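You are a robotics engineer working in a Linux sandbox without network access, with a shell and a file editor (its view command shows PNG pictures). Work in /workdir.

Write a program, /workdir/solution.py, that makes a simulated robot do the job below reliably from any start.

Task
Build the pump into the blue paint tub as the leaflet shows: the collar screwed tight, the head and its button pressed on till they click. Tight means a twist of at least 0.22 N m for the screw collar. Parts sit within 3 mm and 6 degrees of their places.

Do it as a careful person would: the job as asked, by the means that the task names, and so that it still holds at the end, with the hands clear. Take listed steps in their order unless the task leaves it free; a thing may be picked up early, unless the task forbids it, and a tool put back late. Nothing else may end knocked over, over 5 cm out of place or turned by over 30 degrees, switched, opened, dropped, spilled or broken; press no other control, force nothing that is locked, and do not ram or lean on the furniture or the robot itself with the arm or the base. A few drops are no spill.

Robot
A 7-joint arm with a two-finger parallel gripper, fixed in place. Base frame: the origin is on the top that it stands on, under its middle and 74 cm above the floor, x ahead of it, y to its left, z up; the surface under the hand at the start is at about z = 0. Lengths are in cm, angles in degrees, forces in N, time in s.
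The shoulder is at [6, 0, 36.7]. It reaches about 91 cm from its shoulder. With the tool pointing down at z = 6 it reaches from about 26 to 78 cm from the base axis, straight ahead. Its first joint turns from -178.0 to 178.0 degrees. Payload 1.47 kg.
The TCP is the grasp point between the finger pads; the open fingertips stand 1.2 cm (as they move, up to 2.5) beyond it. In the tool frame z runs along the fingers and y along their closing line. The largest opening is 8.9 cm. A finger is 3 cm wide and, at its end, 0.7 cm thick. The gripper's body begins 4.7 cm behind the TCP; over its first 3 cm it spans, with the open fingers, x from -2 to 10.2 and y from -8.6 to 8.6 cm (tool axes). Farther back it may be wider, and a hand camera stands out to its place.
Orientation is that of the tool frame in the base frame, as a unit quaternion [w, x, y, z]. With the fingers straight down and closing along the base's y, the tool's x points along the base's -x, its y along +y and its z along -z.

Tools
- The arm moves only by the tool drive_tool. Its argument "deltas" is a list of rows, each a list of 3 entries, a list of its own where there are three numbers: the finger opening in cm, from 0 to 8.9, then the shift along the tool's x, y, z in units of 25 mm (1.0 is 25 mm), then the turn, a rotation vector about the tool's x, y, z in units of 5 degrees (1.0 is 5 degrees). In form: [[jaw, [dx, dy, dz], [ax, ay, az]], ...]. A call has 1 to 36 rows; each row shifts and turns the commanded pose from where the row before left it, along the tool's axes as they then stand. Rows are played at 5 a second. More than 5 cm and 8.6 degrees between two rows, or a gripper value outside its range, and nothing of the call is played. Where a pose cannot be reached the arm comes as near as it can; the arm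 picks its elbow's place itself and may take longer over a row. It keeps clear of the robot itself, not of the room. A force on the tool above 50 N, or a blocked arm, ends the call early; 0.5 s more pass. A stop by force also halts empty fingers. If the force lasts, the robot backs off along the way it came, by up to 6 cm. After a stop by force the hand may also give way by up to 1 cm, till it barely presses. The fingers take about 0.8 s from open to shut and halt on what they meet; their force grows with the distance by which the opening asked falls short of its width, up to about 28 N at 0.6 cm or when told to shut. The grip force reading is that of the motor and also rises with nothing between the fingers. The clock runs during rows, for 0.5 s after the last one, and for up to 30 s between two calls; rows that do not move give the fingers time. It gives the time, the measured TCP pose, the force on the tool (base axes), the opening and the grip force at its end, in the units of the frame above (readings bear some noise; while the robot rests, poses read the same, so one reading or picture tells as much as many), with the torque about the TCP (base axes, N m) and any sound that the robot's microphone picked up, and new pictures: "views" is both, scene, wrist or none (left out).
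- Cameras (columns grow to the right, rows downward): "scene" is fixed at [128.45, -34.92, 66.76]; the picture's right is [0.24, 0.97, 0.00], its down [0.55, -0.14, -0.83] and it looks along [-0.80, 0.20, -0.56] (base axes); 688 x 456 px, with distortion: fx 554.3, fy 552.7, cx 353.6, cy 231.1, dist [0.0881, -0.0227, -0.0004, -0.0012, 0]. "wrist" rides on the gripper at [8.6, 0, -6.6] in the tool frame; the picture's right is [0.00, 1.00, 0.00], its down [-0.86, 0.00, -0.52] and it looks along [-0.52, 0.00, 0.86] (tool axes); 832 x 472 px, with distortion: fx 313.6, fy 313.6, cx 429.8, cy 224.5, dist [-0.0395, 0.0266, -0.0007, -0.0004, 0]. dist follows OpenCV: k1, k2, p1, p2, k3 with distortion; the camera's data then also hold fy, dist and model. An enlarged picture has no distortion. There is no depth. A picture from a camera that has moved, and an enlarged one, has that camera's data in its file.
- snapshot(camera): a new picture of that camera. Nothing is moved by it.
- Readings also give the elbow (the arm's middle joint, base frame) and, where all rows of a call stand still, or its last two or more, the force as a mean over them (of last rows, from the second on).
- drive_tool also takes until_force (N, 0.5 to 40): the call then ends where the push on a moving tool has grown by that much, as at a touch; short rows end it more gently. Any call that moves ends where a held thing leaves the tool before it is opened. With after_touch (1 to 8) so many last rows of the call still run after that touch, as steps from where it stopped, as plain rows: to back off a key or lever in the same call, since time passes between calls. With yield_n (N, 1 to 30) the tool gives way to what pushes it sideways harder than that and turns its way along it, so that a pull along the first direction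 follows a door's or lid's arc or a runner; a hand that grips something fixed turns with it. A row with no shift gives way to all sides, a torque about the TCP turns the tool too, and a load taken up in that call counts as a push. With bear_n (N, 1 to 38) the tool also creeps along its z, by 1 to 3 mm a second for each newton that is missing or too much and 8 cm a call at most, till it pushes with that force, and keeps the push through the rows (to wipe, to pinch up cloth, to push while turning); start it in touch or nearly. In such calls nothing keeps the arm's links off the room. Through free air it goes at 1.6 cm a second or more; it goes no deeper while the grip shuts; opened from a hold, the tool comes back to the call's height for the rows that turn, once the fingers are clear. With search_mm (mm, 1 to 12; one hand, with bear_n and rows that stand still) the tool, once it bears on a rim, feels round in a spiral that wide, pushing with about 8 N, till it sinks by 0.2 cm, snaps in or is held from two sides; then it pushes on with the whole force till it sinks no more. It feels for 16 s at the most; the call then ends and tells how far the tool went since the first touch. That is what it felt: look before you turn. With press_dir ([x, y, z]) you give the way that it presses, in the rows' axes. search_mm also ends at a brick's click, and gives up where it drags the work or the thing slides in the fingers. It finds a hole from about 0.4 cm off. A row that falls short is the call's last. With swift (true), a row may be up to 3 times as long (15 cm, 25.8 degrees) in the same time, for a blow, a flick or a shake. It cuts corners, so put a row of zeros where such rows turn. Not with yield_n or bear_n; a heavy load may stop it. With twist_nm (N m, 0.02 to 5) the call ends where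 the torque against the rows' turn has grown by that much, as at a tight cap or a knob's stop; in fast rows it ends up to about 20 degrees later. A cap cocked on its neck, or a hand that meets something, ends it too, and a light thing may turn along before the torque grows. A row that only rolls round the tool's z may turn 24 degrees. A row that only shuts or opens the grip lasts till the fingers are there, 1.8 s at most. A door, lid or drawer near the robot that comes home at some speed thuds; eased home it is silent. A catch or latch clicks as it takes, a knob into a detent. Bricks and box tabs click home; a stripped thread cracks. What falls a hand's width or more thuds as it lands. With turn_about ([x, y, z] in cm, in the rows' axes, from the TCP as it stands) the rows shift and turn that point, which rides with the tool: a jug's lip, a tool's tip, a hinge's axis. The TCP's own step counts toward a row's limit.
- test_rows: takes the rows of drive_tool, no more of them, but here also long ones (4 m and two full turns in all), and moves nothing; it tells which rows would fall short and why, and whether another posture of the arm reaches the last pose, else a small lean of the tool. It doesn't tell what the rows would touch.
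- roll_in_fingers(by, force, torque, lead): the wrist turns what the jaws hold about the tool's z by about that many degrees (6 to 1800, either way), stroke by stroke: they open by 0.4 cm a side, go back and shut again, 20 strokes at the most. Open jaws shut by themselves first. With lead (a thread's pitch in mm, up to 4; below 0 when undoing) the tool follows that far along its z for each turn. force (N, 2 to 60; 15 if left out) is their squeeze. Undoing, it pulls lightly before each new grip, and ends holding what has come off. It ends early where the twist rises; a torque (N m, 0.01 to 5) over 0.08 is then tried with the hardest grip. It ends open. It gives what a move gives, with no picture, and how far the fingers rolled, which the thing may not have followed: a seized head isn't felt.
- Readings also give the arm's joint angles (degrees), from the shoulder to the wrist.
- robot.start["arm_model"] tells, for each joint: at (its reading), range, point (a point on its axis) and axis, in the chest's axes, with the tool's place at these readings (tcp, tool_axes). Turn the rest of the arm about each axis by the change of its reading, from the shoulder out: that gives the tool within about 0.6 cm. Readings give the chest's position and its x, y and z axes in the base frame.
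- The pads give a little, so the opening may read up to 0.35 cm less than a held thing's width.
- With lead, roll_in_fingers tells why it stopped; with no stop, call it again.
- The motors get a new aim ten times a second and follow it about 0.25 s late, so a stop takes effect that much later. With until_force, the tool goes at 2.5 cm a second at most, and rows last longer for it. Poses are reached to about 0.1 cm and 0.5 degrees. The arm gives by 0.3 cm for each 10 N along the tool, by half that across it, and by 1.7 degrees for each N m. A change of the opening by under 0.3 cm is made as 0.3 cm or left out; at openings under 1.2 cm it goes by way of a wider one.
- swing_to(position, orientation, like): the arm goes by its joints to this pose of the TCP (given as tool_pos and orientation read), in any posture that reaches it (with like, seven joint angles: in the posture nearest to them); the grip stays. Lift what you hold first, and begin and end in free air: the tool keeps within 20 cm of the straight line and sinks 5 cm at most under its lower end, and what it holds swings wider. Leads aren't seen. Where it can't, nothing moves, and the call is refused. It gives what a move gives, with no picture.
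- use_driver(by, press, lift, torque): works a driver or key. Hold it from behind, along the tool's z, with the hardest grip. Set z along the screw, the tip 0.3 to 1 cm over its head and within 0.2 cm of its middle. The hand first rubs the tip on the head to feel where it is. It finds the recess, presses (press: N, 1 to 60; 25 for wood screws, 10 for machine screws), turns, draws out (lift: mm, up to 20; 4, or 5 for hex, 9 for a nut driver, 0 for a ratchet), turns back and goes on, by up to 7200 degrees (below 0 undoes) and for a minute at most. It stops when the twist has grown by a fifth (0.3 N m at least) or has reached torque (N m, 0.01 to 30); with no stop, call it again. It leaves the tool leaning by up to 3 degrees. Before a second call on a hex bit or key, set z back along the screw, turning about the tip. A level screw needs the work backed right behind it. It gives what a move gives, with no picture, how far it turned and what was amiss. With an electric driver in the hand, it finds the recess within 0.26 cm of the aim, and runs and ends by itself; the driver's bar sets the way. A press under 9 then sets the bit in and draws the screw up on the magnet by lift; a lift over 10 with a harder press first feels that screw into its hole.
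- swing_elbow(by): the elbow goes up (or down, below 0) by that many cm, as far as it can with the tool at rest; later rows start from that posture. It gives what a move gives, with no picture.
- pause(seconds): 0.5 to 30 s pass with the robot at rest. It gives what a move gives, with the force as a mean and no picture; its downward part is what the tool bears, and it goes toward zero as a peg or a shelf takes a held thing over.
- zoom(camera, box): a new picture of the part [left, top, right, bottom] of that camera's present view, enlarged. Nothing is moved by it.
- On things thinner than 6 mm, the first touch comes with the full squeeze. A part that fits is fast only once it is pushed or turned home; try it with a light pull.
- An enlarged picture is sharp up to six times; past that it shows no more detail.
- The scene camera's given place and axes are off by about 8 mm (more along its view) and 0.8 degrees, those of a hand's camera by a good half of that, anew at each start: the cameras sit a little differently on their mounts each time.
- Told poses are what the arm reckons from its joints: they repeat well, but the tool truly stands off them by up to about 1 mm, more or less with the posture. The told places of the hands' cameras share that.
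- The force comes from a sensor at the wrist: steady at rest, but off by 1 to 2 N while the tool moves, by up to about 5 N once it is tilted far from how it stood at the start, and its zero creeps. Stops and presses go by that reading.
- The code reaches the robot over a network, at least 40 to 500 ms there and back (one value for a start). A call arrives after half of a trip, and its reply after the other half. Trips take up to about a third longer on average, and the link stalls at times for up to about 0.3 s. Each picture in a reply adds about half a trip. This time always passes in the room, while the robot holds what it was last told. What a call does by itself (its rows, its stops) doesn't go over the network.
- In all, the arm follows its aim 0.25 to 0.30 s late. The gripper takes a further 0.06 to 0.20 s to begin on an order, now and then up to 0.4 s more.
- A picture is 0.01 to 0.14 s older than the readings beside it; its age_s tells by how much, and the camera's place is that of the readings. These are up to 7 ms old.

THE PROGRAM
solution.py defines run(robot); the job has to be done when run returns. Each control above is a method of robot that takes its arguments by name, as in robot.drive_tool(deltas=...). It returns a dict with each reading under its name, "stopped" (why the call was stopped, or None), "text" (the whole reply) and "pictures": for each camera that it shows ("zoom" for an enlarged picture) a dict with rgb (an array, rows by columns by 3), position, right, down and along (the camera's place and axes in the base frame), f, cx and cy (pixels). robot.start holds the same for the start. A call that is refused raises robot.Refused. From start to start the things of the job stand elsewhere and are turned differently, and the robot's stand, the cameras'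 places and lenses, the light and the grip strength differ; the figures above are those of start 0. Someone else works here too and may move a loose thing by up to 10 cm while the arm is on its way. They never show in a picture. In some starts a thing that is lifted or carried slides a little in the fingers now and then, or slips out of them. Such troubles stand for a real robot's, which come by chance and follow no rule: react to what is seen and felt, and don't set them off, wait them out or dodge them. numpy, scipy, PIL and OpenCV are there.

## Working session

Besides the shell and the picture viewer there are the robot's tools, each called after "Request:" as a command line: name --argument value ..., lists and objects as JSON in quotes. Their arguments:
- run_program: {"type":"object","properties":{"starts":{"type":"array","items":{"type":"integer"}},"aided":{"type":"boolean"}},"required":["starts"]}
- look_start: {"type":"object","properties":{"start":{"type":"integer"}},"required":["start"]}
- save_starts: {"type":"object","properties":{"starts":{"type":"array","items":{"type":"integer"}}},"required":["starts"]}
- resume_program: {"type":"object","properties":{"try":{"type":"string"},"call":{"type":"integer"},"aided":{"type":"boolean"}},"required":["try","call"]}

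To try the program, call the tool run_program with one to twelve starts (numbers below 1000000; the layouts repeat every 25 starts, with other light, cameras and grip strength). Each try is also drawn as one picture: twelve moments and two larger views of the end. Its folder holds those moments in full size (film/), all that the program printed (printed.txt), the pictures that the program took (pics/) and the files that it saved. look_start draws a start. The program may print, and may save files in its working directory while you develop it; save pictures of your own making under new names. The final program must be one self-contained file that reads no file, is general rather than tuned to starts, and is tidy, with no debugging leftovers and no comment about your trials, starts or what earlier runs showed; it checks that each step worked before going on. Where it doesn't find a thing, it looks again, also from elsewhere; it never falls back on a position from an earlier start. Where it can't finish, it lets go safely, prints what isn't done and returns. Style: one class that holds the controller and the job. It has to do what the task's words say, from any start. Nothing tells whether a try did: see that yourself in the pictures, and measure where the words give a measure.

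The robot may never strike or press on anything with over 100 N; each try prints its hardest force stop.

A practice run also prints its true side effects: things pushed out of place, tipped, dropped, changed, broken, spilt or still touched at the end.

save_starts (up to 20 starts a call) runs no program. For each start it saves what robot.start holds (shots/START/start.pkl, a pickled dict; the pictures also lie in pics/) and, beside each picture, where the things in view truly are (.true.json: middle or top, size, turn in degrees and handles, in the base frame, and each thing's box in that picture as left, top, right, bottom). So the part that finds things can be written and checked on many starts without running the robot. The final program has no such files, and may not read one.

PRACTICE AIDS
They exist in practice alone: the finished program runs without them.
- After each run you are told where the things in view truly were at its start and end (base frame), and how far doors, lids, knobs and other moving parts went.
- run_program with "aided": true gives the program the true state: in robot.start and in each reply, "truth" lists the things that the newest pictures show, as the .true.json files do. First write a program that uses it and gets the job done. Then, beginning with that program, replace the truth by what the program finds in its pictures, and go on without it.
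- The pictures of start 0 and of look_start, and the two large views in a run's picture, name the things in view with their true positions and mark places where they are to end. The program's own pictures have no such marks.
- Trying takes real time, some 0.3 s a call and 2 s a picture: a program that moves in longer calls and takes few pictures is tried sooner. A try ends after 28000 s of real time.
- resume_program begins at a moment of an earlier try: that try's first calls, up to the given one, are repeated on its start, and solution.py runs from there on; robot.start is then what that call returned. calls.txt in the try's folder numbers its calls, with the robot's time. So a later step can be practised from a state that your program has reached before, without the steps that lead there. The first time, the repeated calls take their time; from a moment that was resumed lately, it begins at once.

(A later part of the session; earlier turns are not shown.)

View /workdir/runs/065_start171/film.png

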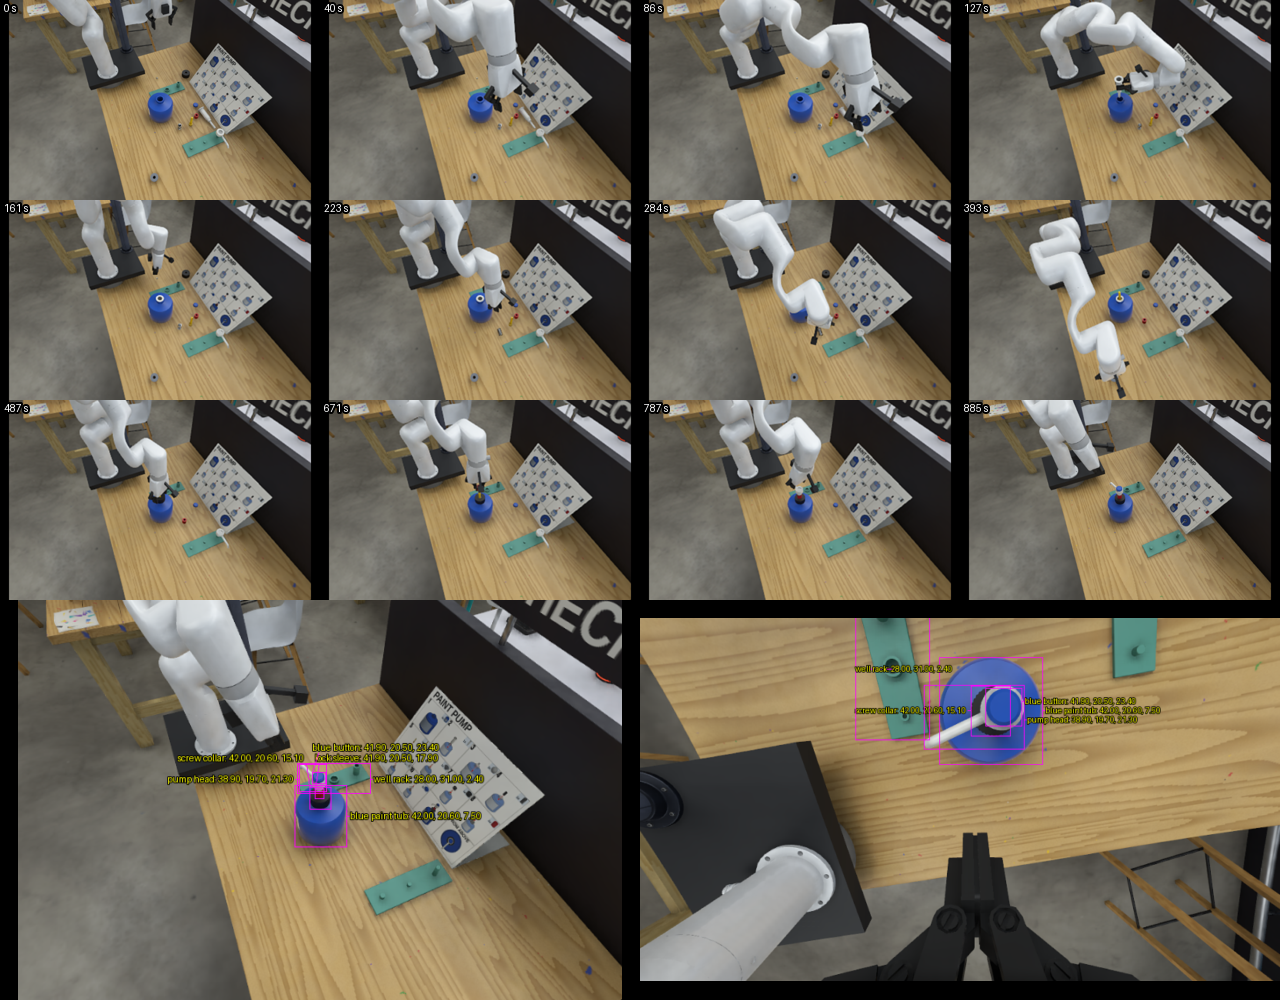

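View /workdir/runs/065_start178/film.png

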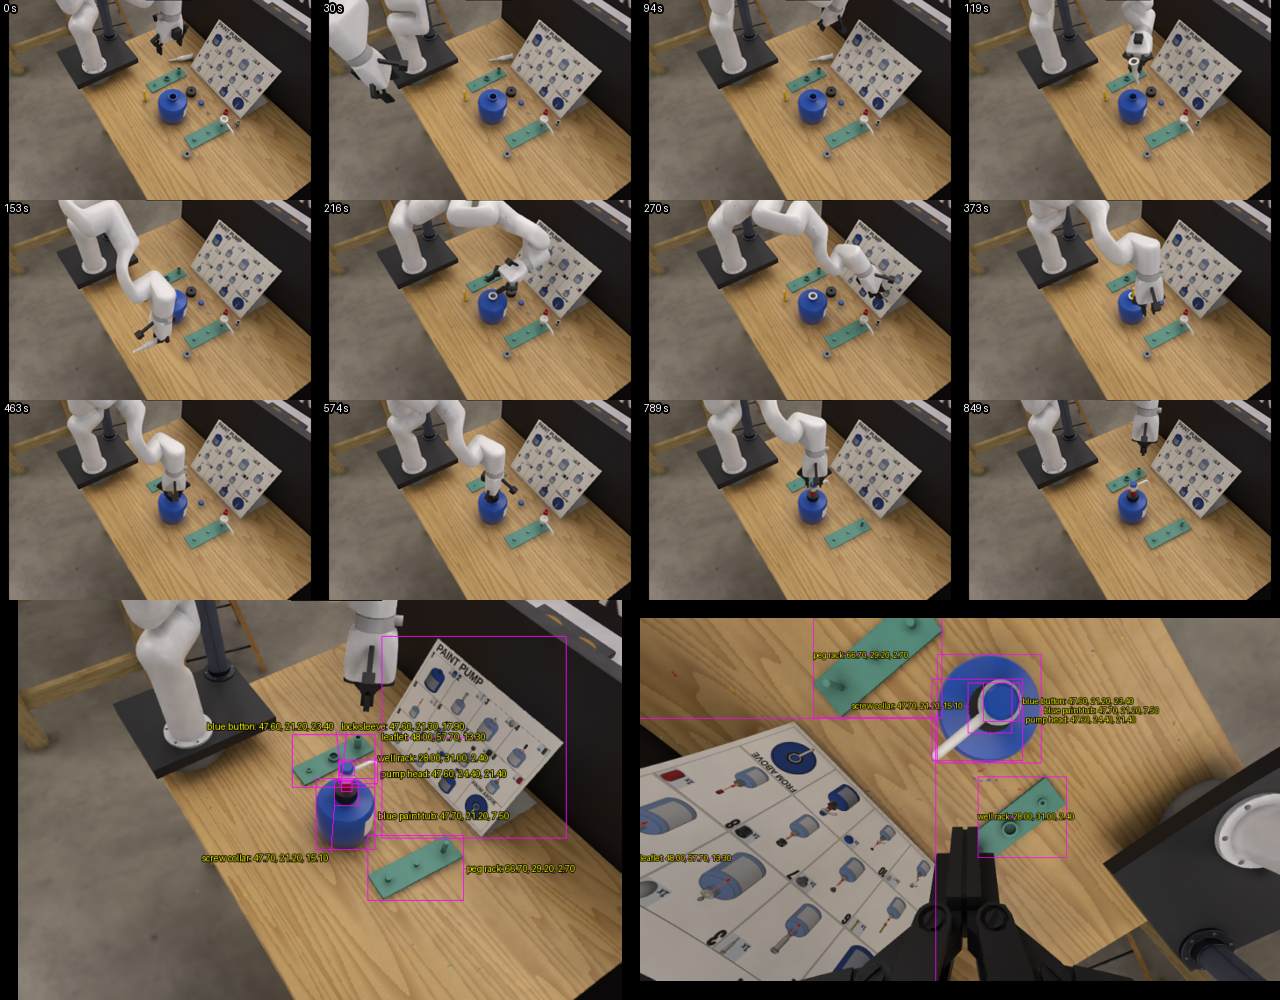

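Request:
run_program --starts '[179,180,181,182,183,184,185,186]'

```text
start 179: the program ran to its end; ended at 755 s after 570 calls; force stops 0; side effects: none; picture: runs/066_start179/film.png
truly, at the start (base frame, cm): blue paint tub middle [42.3, 31.6, 7.5], turned -7.0 degrees; pump barrel middle [29.7, 32.1, 1.5], turned -178.0 degrees; pump spring middle [53.2, 21.8, 2.0], turned 41.0 degrees; pump piston middle [29.5, 15.4, 4.3], turned -104.0 degrees; guide bush middle [43.7, 19.8, 1.0], turned -93.0 degrees; lock sleeve middle [76.1, 23.4, 1.3], turned 138.0 degrees; screw collar middle [10.6, 36.0, 1.5], turned -159.0 degrees; pump head middle [70.1, 34.2, 5.6], turned 93.0 degrees
truly, at the end (base frame, cm): blue paint tub middle [42.3, 31.7, 7.5], turned -12.0 degrees; lock sleeve middle [42.5, 31.7, 17.9], turned 93.0 degrees; screw collar middle [42.3, 31.7, 15.1], turned -96.0 degrees; pump head middle [41.8, 28.6, 21.3], turned -11.0 degrees; blue button middle [42.5, 31.7, 23.4], turned 172.0 degrees; well rack middle [23.0, 31.0, 2.4], turned 0.0 degrees; leaflet middle [43.0, 57.7, 13.3], turned 0.0 degrees
The pump is built in.

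start 180: the program ran to its end; ended at 802 s after 579 calls; force stops 0; side effects: none; picture: runs/066_start180/film.png
truly, at the start (base frame, cm): blue paint tub middle [30.1, 31.4, 7.5], turned -178.0 degrees; pump barrel middle [13.9, 38.8, 1.5], turned 158.0 degrees; valve ball middle [33.4, 43.9, 0.7], turned 0.0 degrees; pump spring middle [41.6, 44.4, 2.0], turned 107.0 degrees; pump piston middle [19.6, 71.5, 4.3], turned -135.0 degrees; guide bush middle [31.2, 7.6, 1.0], turned 80.0 degrees; lock sleeve middle [26.0, -3.5, 1.3], turned 139.0 degrees; screw collar middle [14.0, 62.2, 1.5], turned -62.0 degrees; pump head middle [38.7, 14.7, 5.6], turned 4.0 degrees; blue button middle [37.2, 48.8, 0.9], turned -3.0 degrees; leaflet middle [56.6, 38.7, 13.3], turned -89.0 degrees; peg rack middle [30.5, 17.4, 2.7], turned -86.0 degrees
truly, at the end (base frame, cm): blue paint tub middle [30.0, 31.3, 7.5], turned 176.0 degrees; lock sleeve middle [30.0, 31.3, 17.9], turned 94.0 degrees; screw collar middle [30.0, 31.3, 15.1], turned 134.0 degrees; pump head middle [30.2, 34.4, 21.3], turned 176.0 degrees; blue button middle [30.0, 31.3, 23.4], turned -32.0 degrees; peg rack middle [30.4, 17.3, 2.7], turned -86.0 degrees; leaflet middle [56.6, 38.7, 13.3], turned -89.0 degrees; well rack middle [31.0, 57.0, 2.4], turned -90.0 degrees
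The pump is built in.

start 181: the program ran to its end; ended at 812 s after 600 calls; force stops 0; side effects: none; picture: runs/066_start181/film.png
truly, at the start (base frame, cm): blue paint tub middle [53.6, 15.9, 7.5], turned 153.0 degrees; pump barrel middle [46.9, 40.1, 1.5], turned 69.0 degrees; valve ball middle [38.7, 3.0, 0.7], turned -45.0 degrees; pump spring middle [57.2, 32.9, 2.0], turned -49.0 degrees; pump piston middle [21.5, 39.8, 4.3], turned -50.0 degrees; guide bush middle [39.7, 31.2, 1.0], turned -39.0 degrees; lock sleeve middle [65.4, 2.7, 1.3], turned 118.0 degrees; screw collar middle [9.8, 24.4, 1.5], turned -160.0 degrees; pump head middle [78.3, 37.5, 5.6], turned 71.0 degrees; blue button middle [35.7, 14.7, 0.9], turned 94.0 degrees
truly, at the end (base frame, cm): blue paint tub middle [53.6, 15.8, 7.5], turned 148.0 degrees; lock sleeve middle [53.6, 15.9, 17.9], turned 100.0 degrees; screw collar middle [53.6, 15.8, 15.1], turned 82.0 degrees; pump head middle [55.2, 18.5, 21.3], turned 148.0 degrees; blue button middle [53.6, 15.8, 23.4], turned 34.0 degrees; well rack middle [28.0, 31.0, 2.4], turned 0.0 degrees; peg rack middle [72.7, 31.1, 2.7], turned -19.0 degrees; leaflet middle [44.6, 57.3, 13.3], turned 0.0 degrees
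The pump is built in.

start 182: the program ran to its end; ended at 970 s after 564 calls; force stops 0; side effects: none; picture: runs/066_start182/film.png
truly, at the start (base frame, cm): blue paint tub middle [41.1, 12.5, 7.5], turned 84.0 degrees; pump barrel middle [35.8, 31.0, 1.5], turned 9.0 degrees; valve ball middle [24.7, 32.1, 0.7], turned 91.0 degrees; pump spring middle [52.6, 16.7, 2.0], turned 103.0 degrees; pump piston middle [8.9, 43.0, 4.3], turned -109.0 degrees; guide bush middle [67.6, 23.6, 1.0], turned 59.0 degrees; lock sleeve middle [71.4, 32.0, 1.3], turned -164.0 degrees; screw collar middle [2.0, 36.1, 1.5], turned 74.0 degrees; pump head middle [61.2, 39.0, 5.6], turned 90.0 degrees; blue button middle [24.9, 20.6, 0.9], turned 88.0 degrees; peg rack middle [58.0, 31.0, 2.7], turned 0.0 degrees; well rack middle [18.0, 31.0, 2.4], turned 0.0 degrees
truly, at the end (base frame, cm): blue paint tub middle [41.1, 12.4, 7.5], turned 76.0 degrees; lock sleeve middle [41.2, 12.3, 17.9], turned 149.0 degrees; screw collar middle [41.1, 12.4, 15.1], turned 133.0 degrees; pump head middle [44.2, 11.4, 21.3], turned 75.0 degrees; blue button middle [41.2, 12.2, 23.4], turned 42.0 degrees
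The pump is built in.

start 183: the program ran to its end; ended at 979 s after 607 calls; force stops 0; side effects: none; picture: runs/066_start183/film.png
truly, at the start (base frame, cm): blue paint tub middle [57.1, -16.8, 7.5], turned 38.0 degrees; pump barrel middle [37.3, -5.3, 2.3], turned -10.0 degrees; valve ball middle [27.6, 3.1, 0.7], turned -41.0 degrees; pump spring middle [70.3, -25.2, 2.8], turned 26.0 degrees; pump piston middle [35.0, 16.6, 4.3], turned 88.0 degrees; guide bush middle [73.2, -36.5, 1.0], turned -25.0 degrees; lock sleeve middle [61.1, -5.1, 1.3], turned 73.0 degrees; screw collar middle [40.9, -14.7, 1.5], turned -37.0 degrees; pump head middle [76.2, -23.2, 5.6], turned 47.0 degrees; blue button middle [54.2, -0.6, 0.9], turned 57.0 degrees; well rack middle [41.7, 2.1, 2.4], turned -45.0 degrees; leaflet middle [75.5, 4.7, 13.3], turned -43.0 degrees
truly, at the end (base frame, cm): blue paint tub middle [57.1, -16.7, 7.5], turned 33.0 degrees; lock sleeve middle [57.1, -16.7, 17.9], turned -14.0 degrees; screw collar middle [57.1, -16.7, 15.1], turned 177.0 degrees; pump head middle [58.7, -19.3, 21.3], turned 33.0 degrees; blue button middle [57.0, -16.7, 23.4], turned 57.0 degrees; leaflet middle [75.5, 4.7, 13.3], turned -43.0 degrees; peg rack middle [68.4, -26.7, 2.7], turned -43.0 degrees; well rack middle [41.7, 2.1, 2.4], turned -45.0 degrees
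setback: the bush is not between the fingers as it should be
The pump is built in.

start 184: the program ran to its end; ended at 860 s after 599 calls; force stops 0; side effects: none; picture: runs/066_start184/film.png
truly, at the start (base frame, cm): blue paint tub middle [41.6, 36.3, 7.5], turned 148.0 degrees; pump barrel middle [39.0, 14.1, 1.5], turned 176.0 degrees; valve ball middle [39.9, 22.4, 0.7], turned 171.0 degrees; pump spring middle [56.4, 31.3, 2.0], turned -19.0 degrees; pump piston middle [12.2, 45.4, 4.3], turned 16.0 degrees; guide bush middle [75.1, 31.0, 1.0], turned -169.0 degrees; lock sleeve middle [85.6, 14.7, 1.3], turned -59.0 degrees; screw collar middle [31.3, 17.6, 1.5], turned -92.0 degrees; pump head middle [67.3, 39.3, 5.6], turned 94.0 degrees; blue button middle [7.9, 40.2, 0.9], turned 50.0 degrees; leaflet middle [43.0, 57.7, 13.3], turned 0.0 degrees; well rack middle [23.0, 31.0, 2.4], turned 0.0 degrees; peg rack middle [64.6, 31.1, 2.7], turned 3.0 degrees
truly, at the end (base frame, cm): blue paint tub middle [41.6, 36.3, 7.5], turned 145.0 degrees; lock sleeve middle [41.5, 36.3, 17.9], turned -120.0 degrees; screw collar middle [41.6, 36.3, 15.1], turned -178.0 degrees; pump head middle [43.4, 38.8, 21.3], turned 142.0 degrees; blue button middle [41.5, 36.3, 23.4], turned 95.0 degrees; leaflet middle [43.0, 57.7, 13.3], turned 0.0 degrees; well rack middle [23.0, 31.0, 2.4], turned 0.0 degrees
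The pump is built in.

start 185: the program ran to its end; ended at 981 s after 632 calls; force stops 0; side effects: none; picture: runs/066_start185/film.png
truly, at the start (base frame, cm): blue paint tub middle [54.3, -12.0, 7.5], turned -45.0 degrees; pump barrel middle [26.8, -9.9, 1.8], turned 142.0 degrees; valve ball middle [29.3, 5.8, 0.7], turned -9.0 degrees; pump spring middle [76.1, -17.6, 2.0], turned -104.0 degrees; pump piston middle [40.0, -17.4, 4.3], turned -93.0 degrees; guide bush middle [71.1, -29.8, 1.0], turned 74.0 degrees; lock sleeve middle [50.7, -36.0, 1.3], turned -136.0 degrees; screw collar middle [40.9, -6.9, 1.5], turned -45.0 degrees; pump head middle [69.6, -21.7, 5.6], turned 47.0 degrees; blue button middle [17.9, -9.1, 0.9], turned -76.0 degrees
truly, at the end (base frame, cm): blue paint tub middle [54.3, -11.9, 7.5], turned -48.0 degrees; lock sleeve middle [54.2, -12.0, 17.9], turned 135.0 degrees; screw collar middle [54.3, -11.9, 15.1], turned 3.0 degrees; pump head middle [52.0, -14.2, 21.3], turned -46.0 degrees; blue button middle [54.2, -12.0, 23.4], turned -170.0 degrees; leaflet middle [60.5, 9.2, 13.3], turned -45.0 degrees; well rack middle [34.6, 2.1, 2.4], turned -45.0 degrees; peg rack middle [61.7, -25.4, 2.7], turned -43.0 degrees
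setback: the arm was stopped on its way (the held thing left the tool; the commanded pose is now the measured one)
The pump is built in.

start 186: the program ran to its end; ended at 843 s after 574 calls; force stops 0; side effects: none; picture: runs/066_start186/film.png
truly, at the start (base frame, cm): blue paint tub middle [62.2, -8.8, 7.5], turned 44.0 degrees; pump barrel middle [28.0, 6.3, 1.5], turned -27.0 degrees; valve ball middle [47.0, 27.7, 0.7], turned 27.0 degrees; pump spring middle [56.8, -23.6, 2.0], turned -52.0 degrees; pump piston middle [32.4, -13.6, 4.3], turned -92.0 degrees; guide bush middle [72.7, -40.2, 1.0], turned -64.0 degrees; lock sleeve middle [47.5, -9.9, 1.3], turned -15.0 degrees; screw collar middle [45.5, 1.5, 1.5], turned 54.0 degrees; pump head middle [76.3, -25.2, 5.6], turned 34.0 degrees; blue button middle [42.1, 21.7, 0.9], turned -35.0 degrees; well rack middle [38.2, 5.7, 2.4], turned -45.0 degrees
truly, at the end (base frame, cm): blue paint tub middle [62.0, -8.9, 7.5], turned 39.0 degrees; lock sleeve middle [62.0, -8.9, 17.9], turned -64.0 degrees; screw collar middle [62.0, -8.9, 15.1], turned 134.0 degrees; pump head middle [64.0, -11.3, 21.4], turned 39.0 degrees; blue button middle [62.0, -8.9, 23.4], turned -169.0 degrees; peg rack middle [67.8, -26.9, 2.7], turned -56.0 degrees; leaflet middle [70.1, 10.9, 13.3], turned -45.0 degrees
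The pump is built in.
```

```bash
cd /workdir && ls runs/066_start182 runs/066_start182/film | head -50; ls runs/066_start182/pics | tail -8; cat runs/066_start182/printed.txt; tail -12 runs/066_start182/calls.txt | cut -c1-220
```

```text
runs/066_start182:
calls.txt
film
film.png
pics
printed.txt
solution.py

runs/066_start182/film:
00_0s.png
01_37s.png
02_59s.png
03_126s.png
04_177s.png
05_249s.png
06_312s.png
07_430s.png
08_598s.png
09_779s.png
10_865s.png
11_970s.png
606_zoom.json
606_zoom.png
610_zoom.json
610_zoom.png
614_zoom.json
614_zoom.png
617_zoom.json
617_zoom.png
The pump is built in.
552 954.3 s zoom
553 955.3 s zoom
554 957.9 s swing_to
555 959.3 s pause
556 959.7 s zoom
557 962.7 s swing_to
558 964.0 s swing_to
559 965.4 s pause
560 965.8 s zoom
561 968.2 s swing_to
562 969.6 s pause
563 970.1 s zoom
```

```bash
cd /workdir && cat dev/mont.py; grep -n "def align_head" -A62 solution.py
```

```text
import sys, cv2, numpy as np, pickle, os
def load(f):
    if f.endswith('.pkl'): return pickle.load(open(f,'rb'))['pic']['rgb'][:,:,::-1].copy()
    return cv2.imread(f)
def mont(fs,cols=3,w=520,crop=1.0,out='/workdir/viz/a.png',label=True):
    ims=[]
    for f in fs:
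        im=load(f) if isinstance(f,str) else f
        H,W=im.shape[:2]; c=int(W*(1-crop)/2); im=im[:,c:W-c]
        im=cv2.resize(im,(w,int(round(im.shape[0]*w/im.shape[1]))),interpolation=cv2.INTER_AREA)
        if label and isinstance(f,str): cv2.putText(im,os.path.basename(f)[:-4],(4,14),0,.5,(0,255,255),1)
        ims.append(im)
    h=max(i.shape[0] for i in ims); ims=[cv2.copyMakeBorder(i,0,h-i.shape[0],0,0,0) for i in ims]
    while len(ims)%cols: ims.append(np.zeros_like(ims[0]))
    cv2.imwrite(out,np.vstack([np.hstack(ims[i:i+cols]) for i in range(0,len(ims),cols)]))
if __name__=='__main__': mont(sys.argv[4:],int(sys.argv[1]),int(sys.argv[2]),float(sys.argv[3]))
1811:    def align_head(self):
1812-        """Looks whether the head is on the tub's axis with its spout over the middle of the label, and sets it so."""
1813-        for leeway in (0.24, 0.26, 0.28, 0.3):
1814-            self.follow_tub()
1815-            self.label = self.label_heading()
1816-            view = self.look_at(self.centre_of("head"), 7, 24, skip=[*STEPS, "tub"])
1817-            frame, shown = self.measure_part("head", self.things["head"], [view], [0.3, 0.3, 0.05, 1, 1, 8], 0.5)
1818-            tub, button = (self.measure(SHAPES[name], self.things[name], [view], [0.4, 0.4, 0, 0, 0, 0], 0.5,
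1819-                                        self.screens(name))[0] for name in ("tub", "button"))
1820-            off, aside = wrapped(self.label - heading(frame[:3, 0])), (button - tub)[:3, 3] * [1, 1, 0]
1821-            if shown < 0.5:
1822-                raise Setback("the spout was not seen")
1823-            self.things["head"] = frame
1824-            if abs(off) < 2.5 and np.linalg.norm(aside) < leeway:
1825-                return
1826-            width, (bottom, _) = GRIPS["head"][:2]
1827-            target = self.over_stack("head", FASTENED["head"] + bottom + fingertip(width), width + SPREAD,
1828-                                     heading(frame[:3, 0]) + np.array([0, 180]))
1829-            if self.glide(target, until_force=6):
1830-                raise Setback("the fingers met something beside the head")
1831-            self.set_fingers(0)
1832-            self.nudge(-0.6 * aside.clip(-0.3, 0.3))
1833-            self.glide(self.tool @ spin(-np.clip(off, -60, 60)), twist_nm=0.4)
1834-            self.set_fingers(width + SPREAD)
1835-            self.glide(raised(self.tool, RISE), 6)
1836-        raise Setback("the head does not stay as it is set")
1837-
1838-    # The job
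1839-
1840-    def back_off(self):
1841-        """After a setback: up from whatever is near, and no part left in the fingers."""
1842-        for _ in range(3):
1843-            with contextlib.suppress(Setback, self.robot.Refused):
1844-                self.width = self.reading["gripper_width"]
1845-                if self.held and self.width < 0.5:
1846-                    self.lost[self.held] = self.things.pop(self.held)[:3, 3]
1847-                    self.held = None
1848-                if self.opening == 0 and (self.clicked or not self.held):
1849-                    self.held = None
1850-                    self.set_fingers(self.width + SPREAD)
1851-                if self.path_room(self.angles[None])[0] < 4:
1852-                    depth = LEVELS[self.held][2] - self.things[self.held][2, 3] if self.held and self.near_seat else 0
1853-                    way = self.way_up(self.tool[:3, 3] * [1, 1, 0] + UP)
1854-                    self.glide(raised(self.tool, max(depth, RISE) + HOVER, way), 6, until_force=15)
1855-                if self.held:
1856-                    self.set_down()
1857-                return
1858-
1859-    def move_aside(self, name):
1860-        """Takes a loose part to a free spot; tells whether there was a grip for that."""
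1861-        self.locate(name)
1862-        grip = self.plan(name, False) or self.plan(name, False, *CRAMPED)
1863-        if grip:
1864-            self.pick(name, *grip)
1865-            self.set_down()
1866-        return bool(grip)
1867-
1868-    def fetch(self, name):
1869-        """Picks a part up in a grip in which it can go in; till there is one, moves it or a neighbour elsewhere."""
1870-        for other in self.cut_off_by(name) if name in TALL else ():
1871-            self.move_aside(other)
1872-        for _ in range(6):
1873-            self.locate(name)
```

```bash
cd /workdir && f=""; for s in 171 172 173 174 175 176 177 178; do d=runs/065_start$s/film; f="$f $(ls $d/00_*) $(ls $d/11_*)"; done; python dev/mont.py 4 440 1 $f && cp viz/a.png viz/b65.png; f=""; for s in 179 180 181 182 183 184 185 186; do d=runs/066_start$s/film; f="$f $(ls $d/00_*) $(ls $d/11_*)"; done; python dev/mont.py 4 440 1 $f && cp viz/a.png viz/b66.png; ls -la viz/b6*.png
```

```text
-rw-r--r-- 1 agent agent 2644621 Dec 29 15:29 viz/b65.png
-rw-r--r-- 1 agent agent 2588359 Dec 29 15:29 viz/b66.png
```

View /workdir/viz/b65.png

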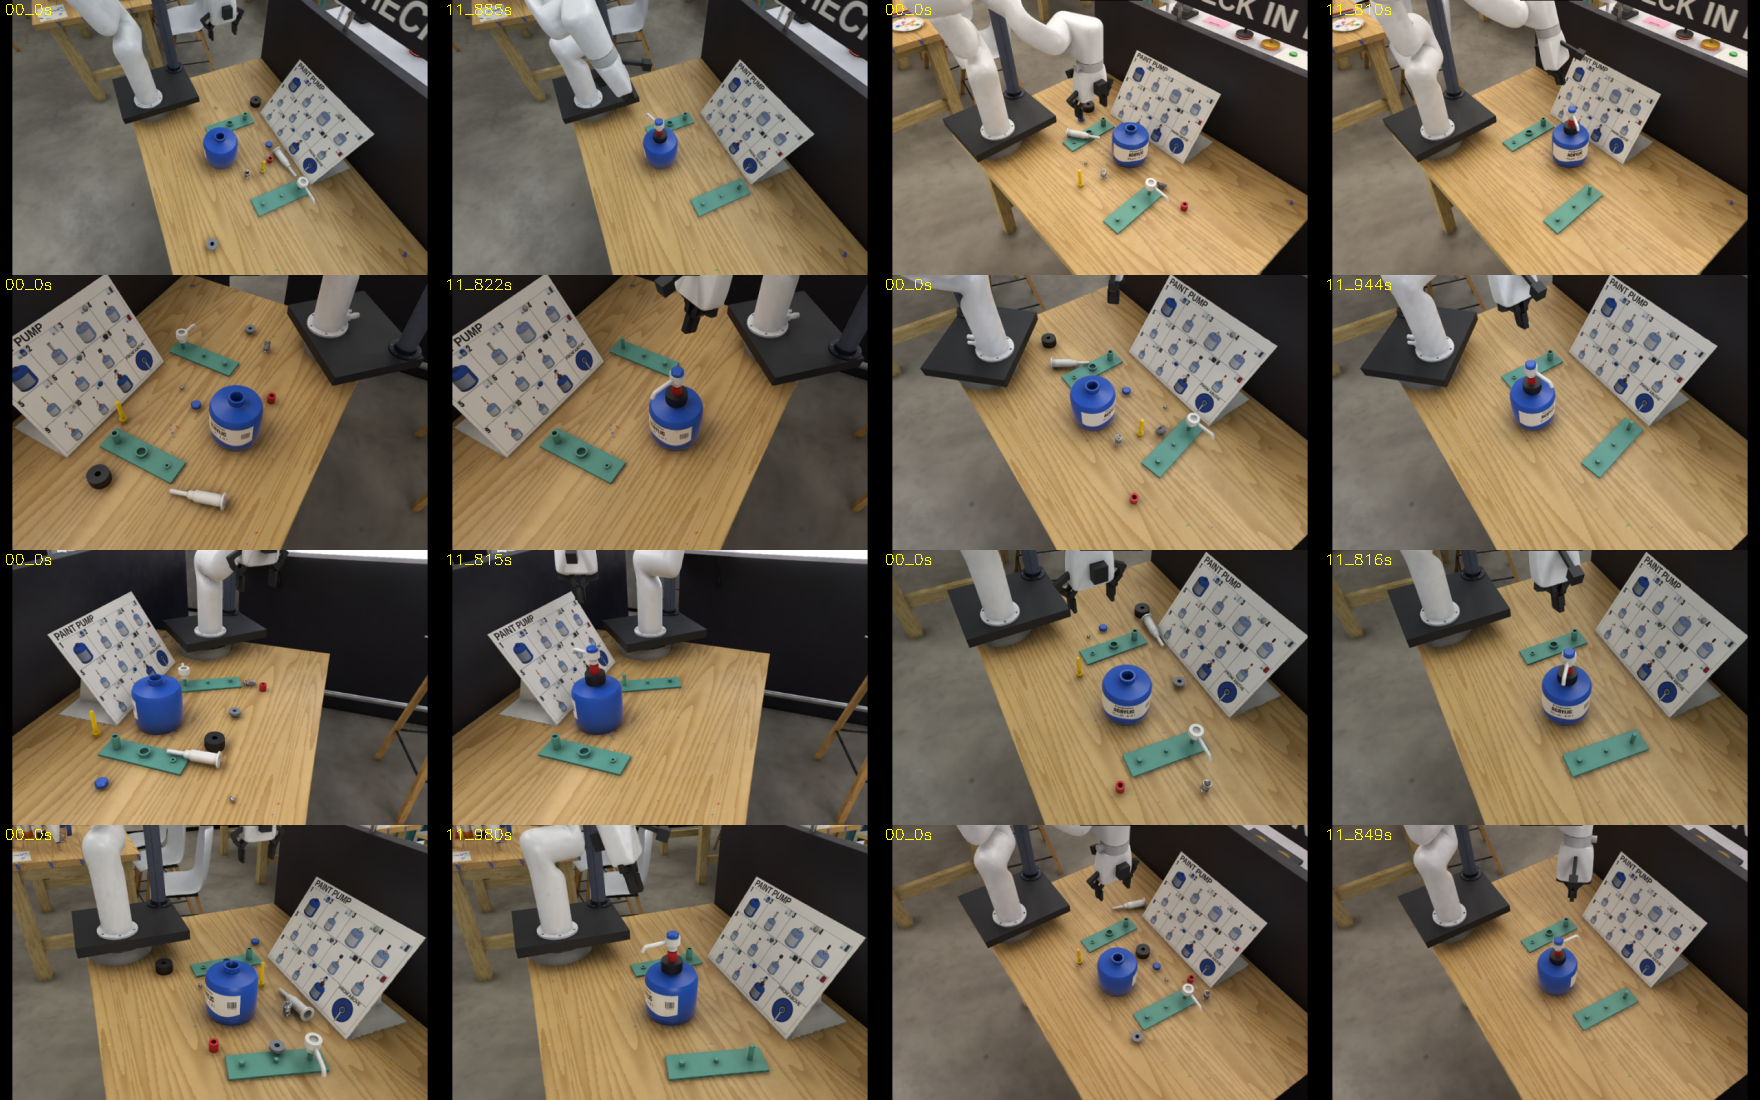

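View /workdir/viz/b66.png

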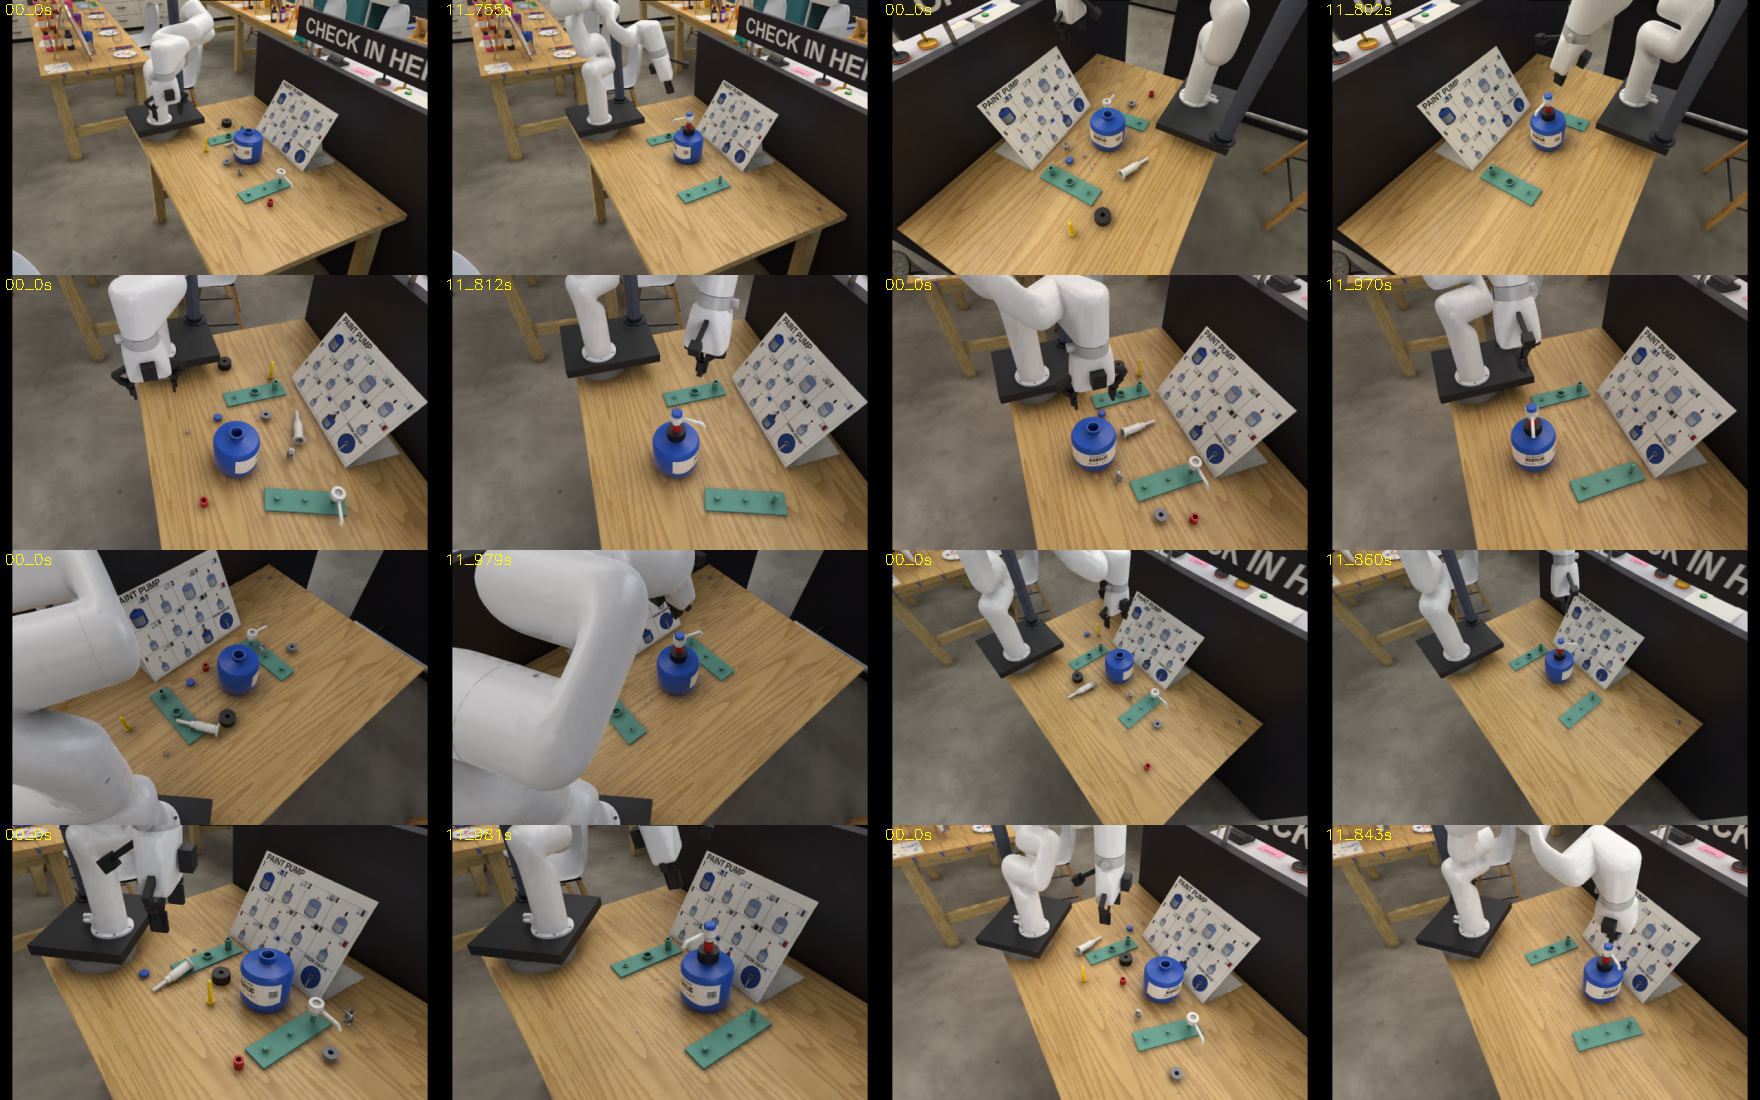

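View /workdir/runs/066_start182/film.png

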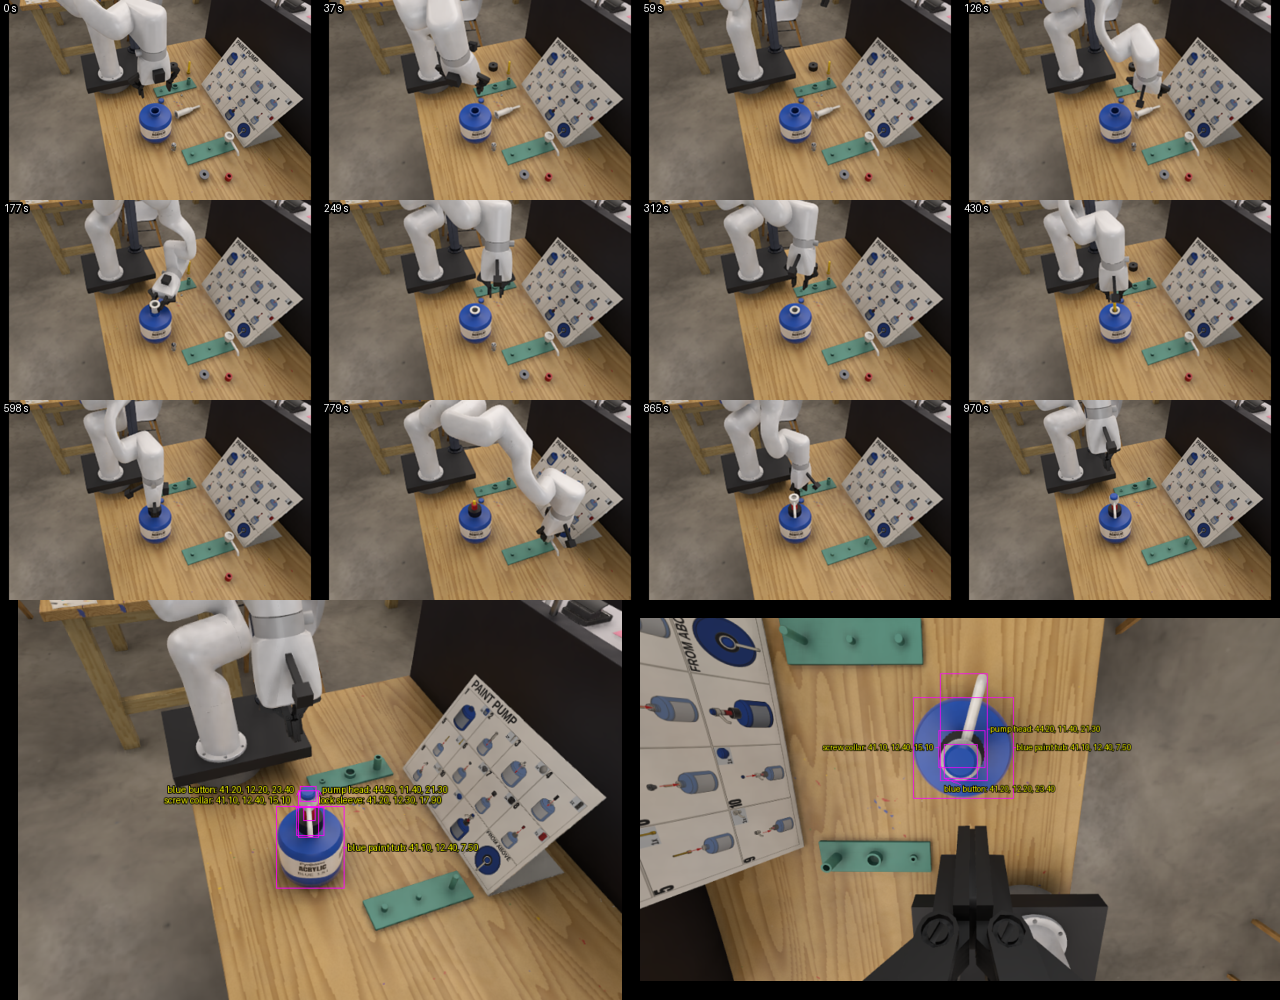

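Request:
run_program --starts '[187,188,189,190,191]'

```text
start 187: the program ran to its end; ended at 802 s after 583 calls; force stops 0; side effects: none; picture: runs/067_start187/film.png
truly, at the start (base frame, cm): blue paint tub middle [57.8, -6.6, 7.5], turned 137.0 degrees; pump barrel middle [36.4, -8.9, 1.5], turned -21.0 degrees; valve ball middle [27.0, 4.5, 0.7], turned 54.0 degrees; pump spring middle [40.5, -34.3, 2.0], turned -152.0 degrees; pump piston middle [46.1, 0.5, 4.3], turned -133.0 degrees; guide bush middle [78.9, -28.0, 1.0], turned 165.0 degrees; lock sleeve middle [82.4, -21.4, 1.3], turned -22.0 degrees; screw collar middle [45.2, -16.4, 1.5], turned -127.0 degrees; pump head middle [73.4, -15.7, 5.6], turned 49.0 degrees; blue button middle [24.3, -4.9, 0.9], turned 30.0 degrees
truly, at the end (base frame, cm): blue paint tub middle [57.9, -6.6, 7.5], turned 134.0 degrees; lock sleeve middle [58.0, -6.6, 17.9], turned -86.0 degrees; screw collar middle [57.9, -6.6, 15.1], turned -3.0 degrees; pump head middle [60.3, -4.4, 21.3], turned 134.0 degrees; blue button middle [58.0, -6.6, 23.4], turned 150.0 degrees; leaflet middle [78.4, 2.6, 13.3], turned -45.0 degrees; well rack middle [38.2, 5.7, 2.4], turned -45.0 degrees; peg rack middle [65.8, -19.7, 2.7], turned -41.0 degrees
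The pump is built in.

start 188: the program ran to its end; ended at 992 s after 572 calls; force stops 0; side effects: none; picture: runs/067_start188/film.png
truly, at the start (base frame, cm): blue paint tub middle [44.8, 18.5, 7.5], turned -7.0 degrees; pump barrel middle [57.5, 24.3, 1.5], turned -178.0 degrees; valve ball middle [57.9, 8.0, 0.7], turned 94.0 degrees; pump spring middle [49.9, -1.5, 2.0], turned 83.0 degrees; pump piston middle [31.1, 19.2, 5.1], turned 98.0 degrees; guide bush middle [53.0, -9.9, 1.0], turned 10.0 degrees; lock sleeve middle [75.2, -0.3, 1.3], turned -23.0 degrees; screw collar middle [26.7, 26.8, 1.5], turned 152.0 degrees; pump head middle [72.5, 25.9, 5.6], turned 85.0 degrees; blue button middle [17.8, 11.9, 0.9], turned 73.0 degrees; leaflet middle [48.0, 42.7, 13.3], turned 0.0 degrees; well rack middle [28.8, 10.0, 2.4], turned 1.0 degrees
truly, at the end (base frame, cm): blue paint tub middle [44.7, 18.4, 7.5], turned -18.0 degrees; lock sleeve middle [44.8, 18.4, 17.9], turned -51.0 degrees; screw collar middle [44.7, 18.4, 15.1], turned -123.0 degrees; pump head middle [43.9, 15.4, 21.3], turned -18.0 degrees; blue button middle [44.8, 18.4, 23.4], turned 48.0 degrees; well rack middle [28.8, 10.0, 2.4], turned 1.0 degrees; leaflet middle [48.0, 42.7, 13.3], turned 0.0 degrees
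setback: the bush is not between the fingers as it should be
The pump is built in.

start 189: the program ran to its end; ended at 193 s after 133 calls; force stops 0; side effects: none; picture: runs/067_start189/film.png
truly, at the start (base frame, cm): blue paint tub middle [37.8, 16.4, 7.5], turned 61.0 degrees; pump barrel middle [55.0, 25.1, 1.5], turned -149.0 degrees; valve ball middle [30.3, 30.3, 0.7], turned 177.0 degrees; pump spring middle [73.3, 17.6, 2.0], turned 169.0 degrees; pump piston middle [50.4, 11.4, 4.3], turned 90.0 degrees; guide bush middle [44.7, 32.9, 1.0], turned 26.0 degrees; lock sleeve middle [43.3, 2.7, 1.3], turned -13.0 degrees; screw collar middle [13.1, 31.8, 1.5], turned -58.0 degrees; pump head middle [69.6, 26.7, 5.6], turned 85.0 degrees; blue button middle [38.8, 30.6, 0.9], turned 18.0 degrees; leaflet middle [43.0, 47.7, 13.3], turned 0.0 degrees; well rack middle [23.0, 21.0, 2.4], turned 0.0 degrees
truly, at the end (base frame, cm): blue paint tub middle [37.8, 16.4, 7.5], turned 61.0 degrees; pump barrel middle [55.0, 25.1, 1.5], turned -149.0 degrees; valve ball middle [30.3, 30.3, 0.7], turned 177.0 degrees; pump spring middle [73.3, 17.6, 2.0], turned 169.0 degrees; pump piston middle [50.4, 11.4, 4.3], turned 90.0 degrees; guide bush middle [44.7, 32.9, 1.0], turned 26.0 degrees; lock sleeve middle [43.3, 2.7, 1.3], turned -13.0 degrees; screw collar middle [13.1, 31.8, 1.5], turned -58.0 degrees; pump head middle [69.6, 26.7, 5.6], turned 85.0 degrees; blue button middle [38.8, 30.6, 0.9], turned 18.0 degrees; well rack middle [23.0, 21.0, 2.4], turned 0.0 degrees; peg rack middle [65.8, 19.0, 2.7], turned -5.0 degrees; leaflet middle [43.0, 47.7, 13.3], turned 0.0 degrees
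setback: the tub did not look the same from all sides
setback: the tub did not look the same from all sides
setback: the tub did not look the same from all sides
setback: the tub did not look the same from all sides
setback: the tub did not look the same from all sides
setback: the tub did not look the same from all sides
setback: the tub did not look the same from all sides
Not done: nothing is built in

start 190: the program ran to its end; ended at 964 s after 602 calls; force stops 0; side effects: none; picture: runs/067_start190/film.png
truly, at the start (base frame, cm): blue paint tub middle [50.3, -15.6, 7.5], turned -52.0 degrees; pump barrel middle [34.6, -7.0, 1.7], turned -134.0 degrees; valve ball middle [40.9, 2.7, 1.5], turned -168.0 degrees; pump spring middle [41.2, -5.0, 2.0], turned 54.0 degrees; pump piston middle [26.3, 9.0, 4.3], turned -161.0 degrees; guide bush middle [62.0, -10.3, 1.0], turned -165.0 degrees; lock sleeve middle [67.4, -33.6, 1.3], turned -45.0 degrees; screw collar middle [50.2, 4.1, 1.5], turned 31.0 degrees; pump head middle [74.4, -20.8, 5.6], turned 48.0 degrees; blue button middle [34.3, 13.4, 0.9], turned -43.0 degrees; well rack middle [37.6, 4.3, 2.4], turned -48.0 degrees; leaflet middle [72.3, 6.6, 13.3], turned -49.0 degrees; peg rack middle [66.7, -24.6, 2.7], turned -42.0 degrees
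truly, at the end (base frame, cm): blue paint tub middle [50.2, -15.7, 7.5], turned -58.0 degrees; lock sleeve middle [50.0, -15.7, 17.9], turned -106.0 degrees; screw collar middle [50.2, -15.7, 15.1], turned 107.0 degrees; pump head middle [47.4, -17.5, 21.3], turned -56.0 degrees; blue button middle [50.0, -15.7, 23.4], turned -164.0 degrees; well rack middle [37.6, 4.3, 2.4], turned -48.0 degrees; peg rack middle [66.8, -24.6, 2.7], turned -42.0 degrees
The pump is built in.

start 191: the program ran to its end; ended at 912 s after 567 calls; force stops 0; side effects: none; picture: runs/067_start191/film.png
truly, at the start (base frame, cm): blue paint tub middle [48.0, 30.9, 7.5], turned -152.0 degrees; pump barrel middle [2.0, 34.1, 1.5], turned -67.0 degrees; valve ball middle [34.7, 14.1, 0.7], turned -78.0 degrees; pump spring middle [50.3, 10.3, 2.0], turned 99.0 degrees; pump piston middle [21.8, 22.5, 5.1], turned 135.0 degrees; guide bush middle [73.6, 22.4, 1.0], turned 93.0 degrees; lock sleeve middle [65.9, 11.5, 1.3], turned -179.0 degrees; screw collar middle [42.6, 12.4, 1.5], turned -96.0 degrees; pump head middle [66.2, 34.0, 5.6], turned 90.0 degrees; blue button middle [7.2, 27.7, 0.9], turned 45.0 degrees
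truly, at the end (base frame, cm): blue paint tub middle [48.0, 30.8, 7.5], turned -160.0 degrees; lock sleeve middle [48.0, 30.9, 17.9], turned 52.0 degrees; screw collar middle [48.0, 30.8, 15.1], turned 9.0 degrees; pump head middle [46.9, 33.8, 21.3], turned -160.0 degrees; blue button middle [48.0, 30.8, 23.4], turned -85.0 degrees; leaflet middle [42.7, 52.5, 13.3], turned 0.0 degrees; well rack middle [24.7, 26.1, 2.4], turned 3.0 degrees; peg rack middle [63.0, 26.0, 2.7], turned 0.0 degrees
The pump is built in.
```

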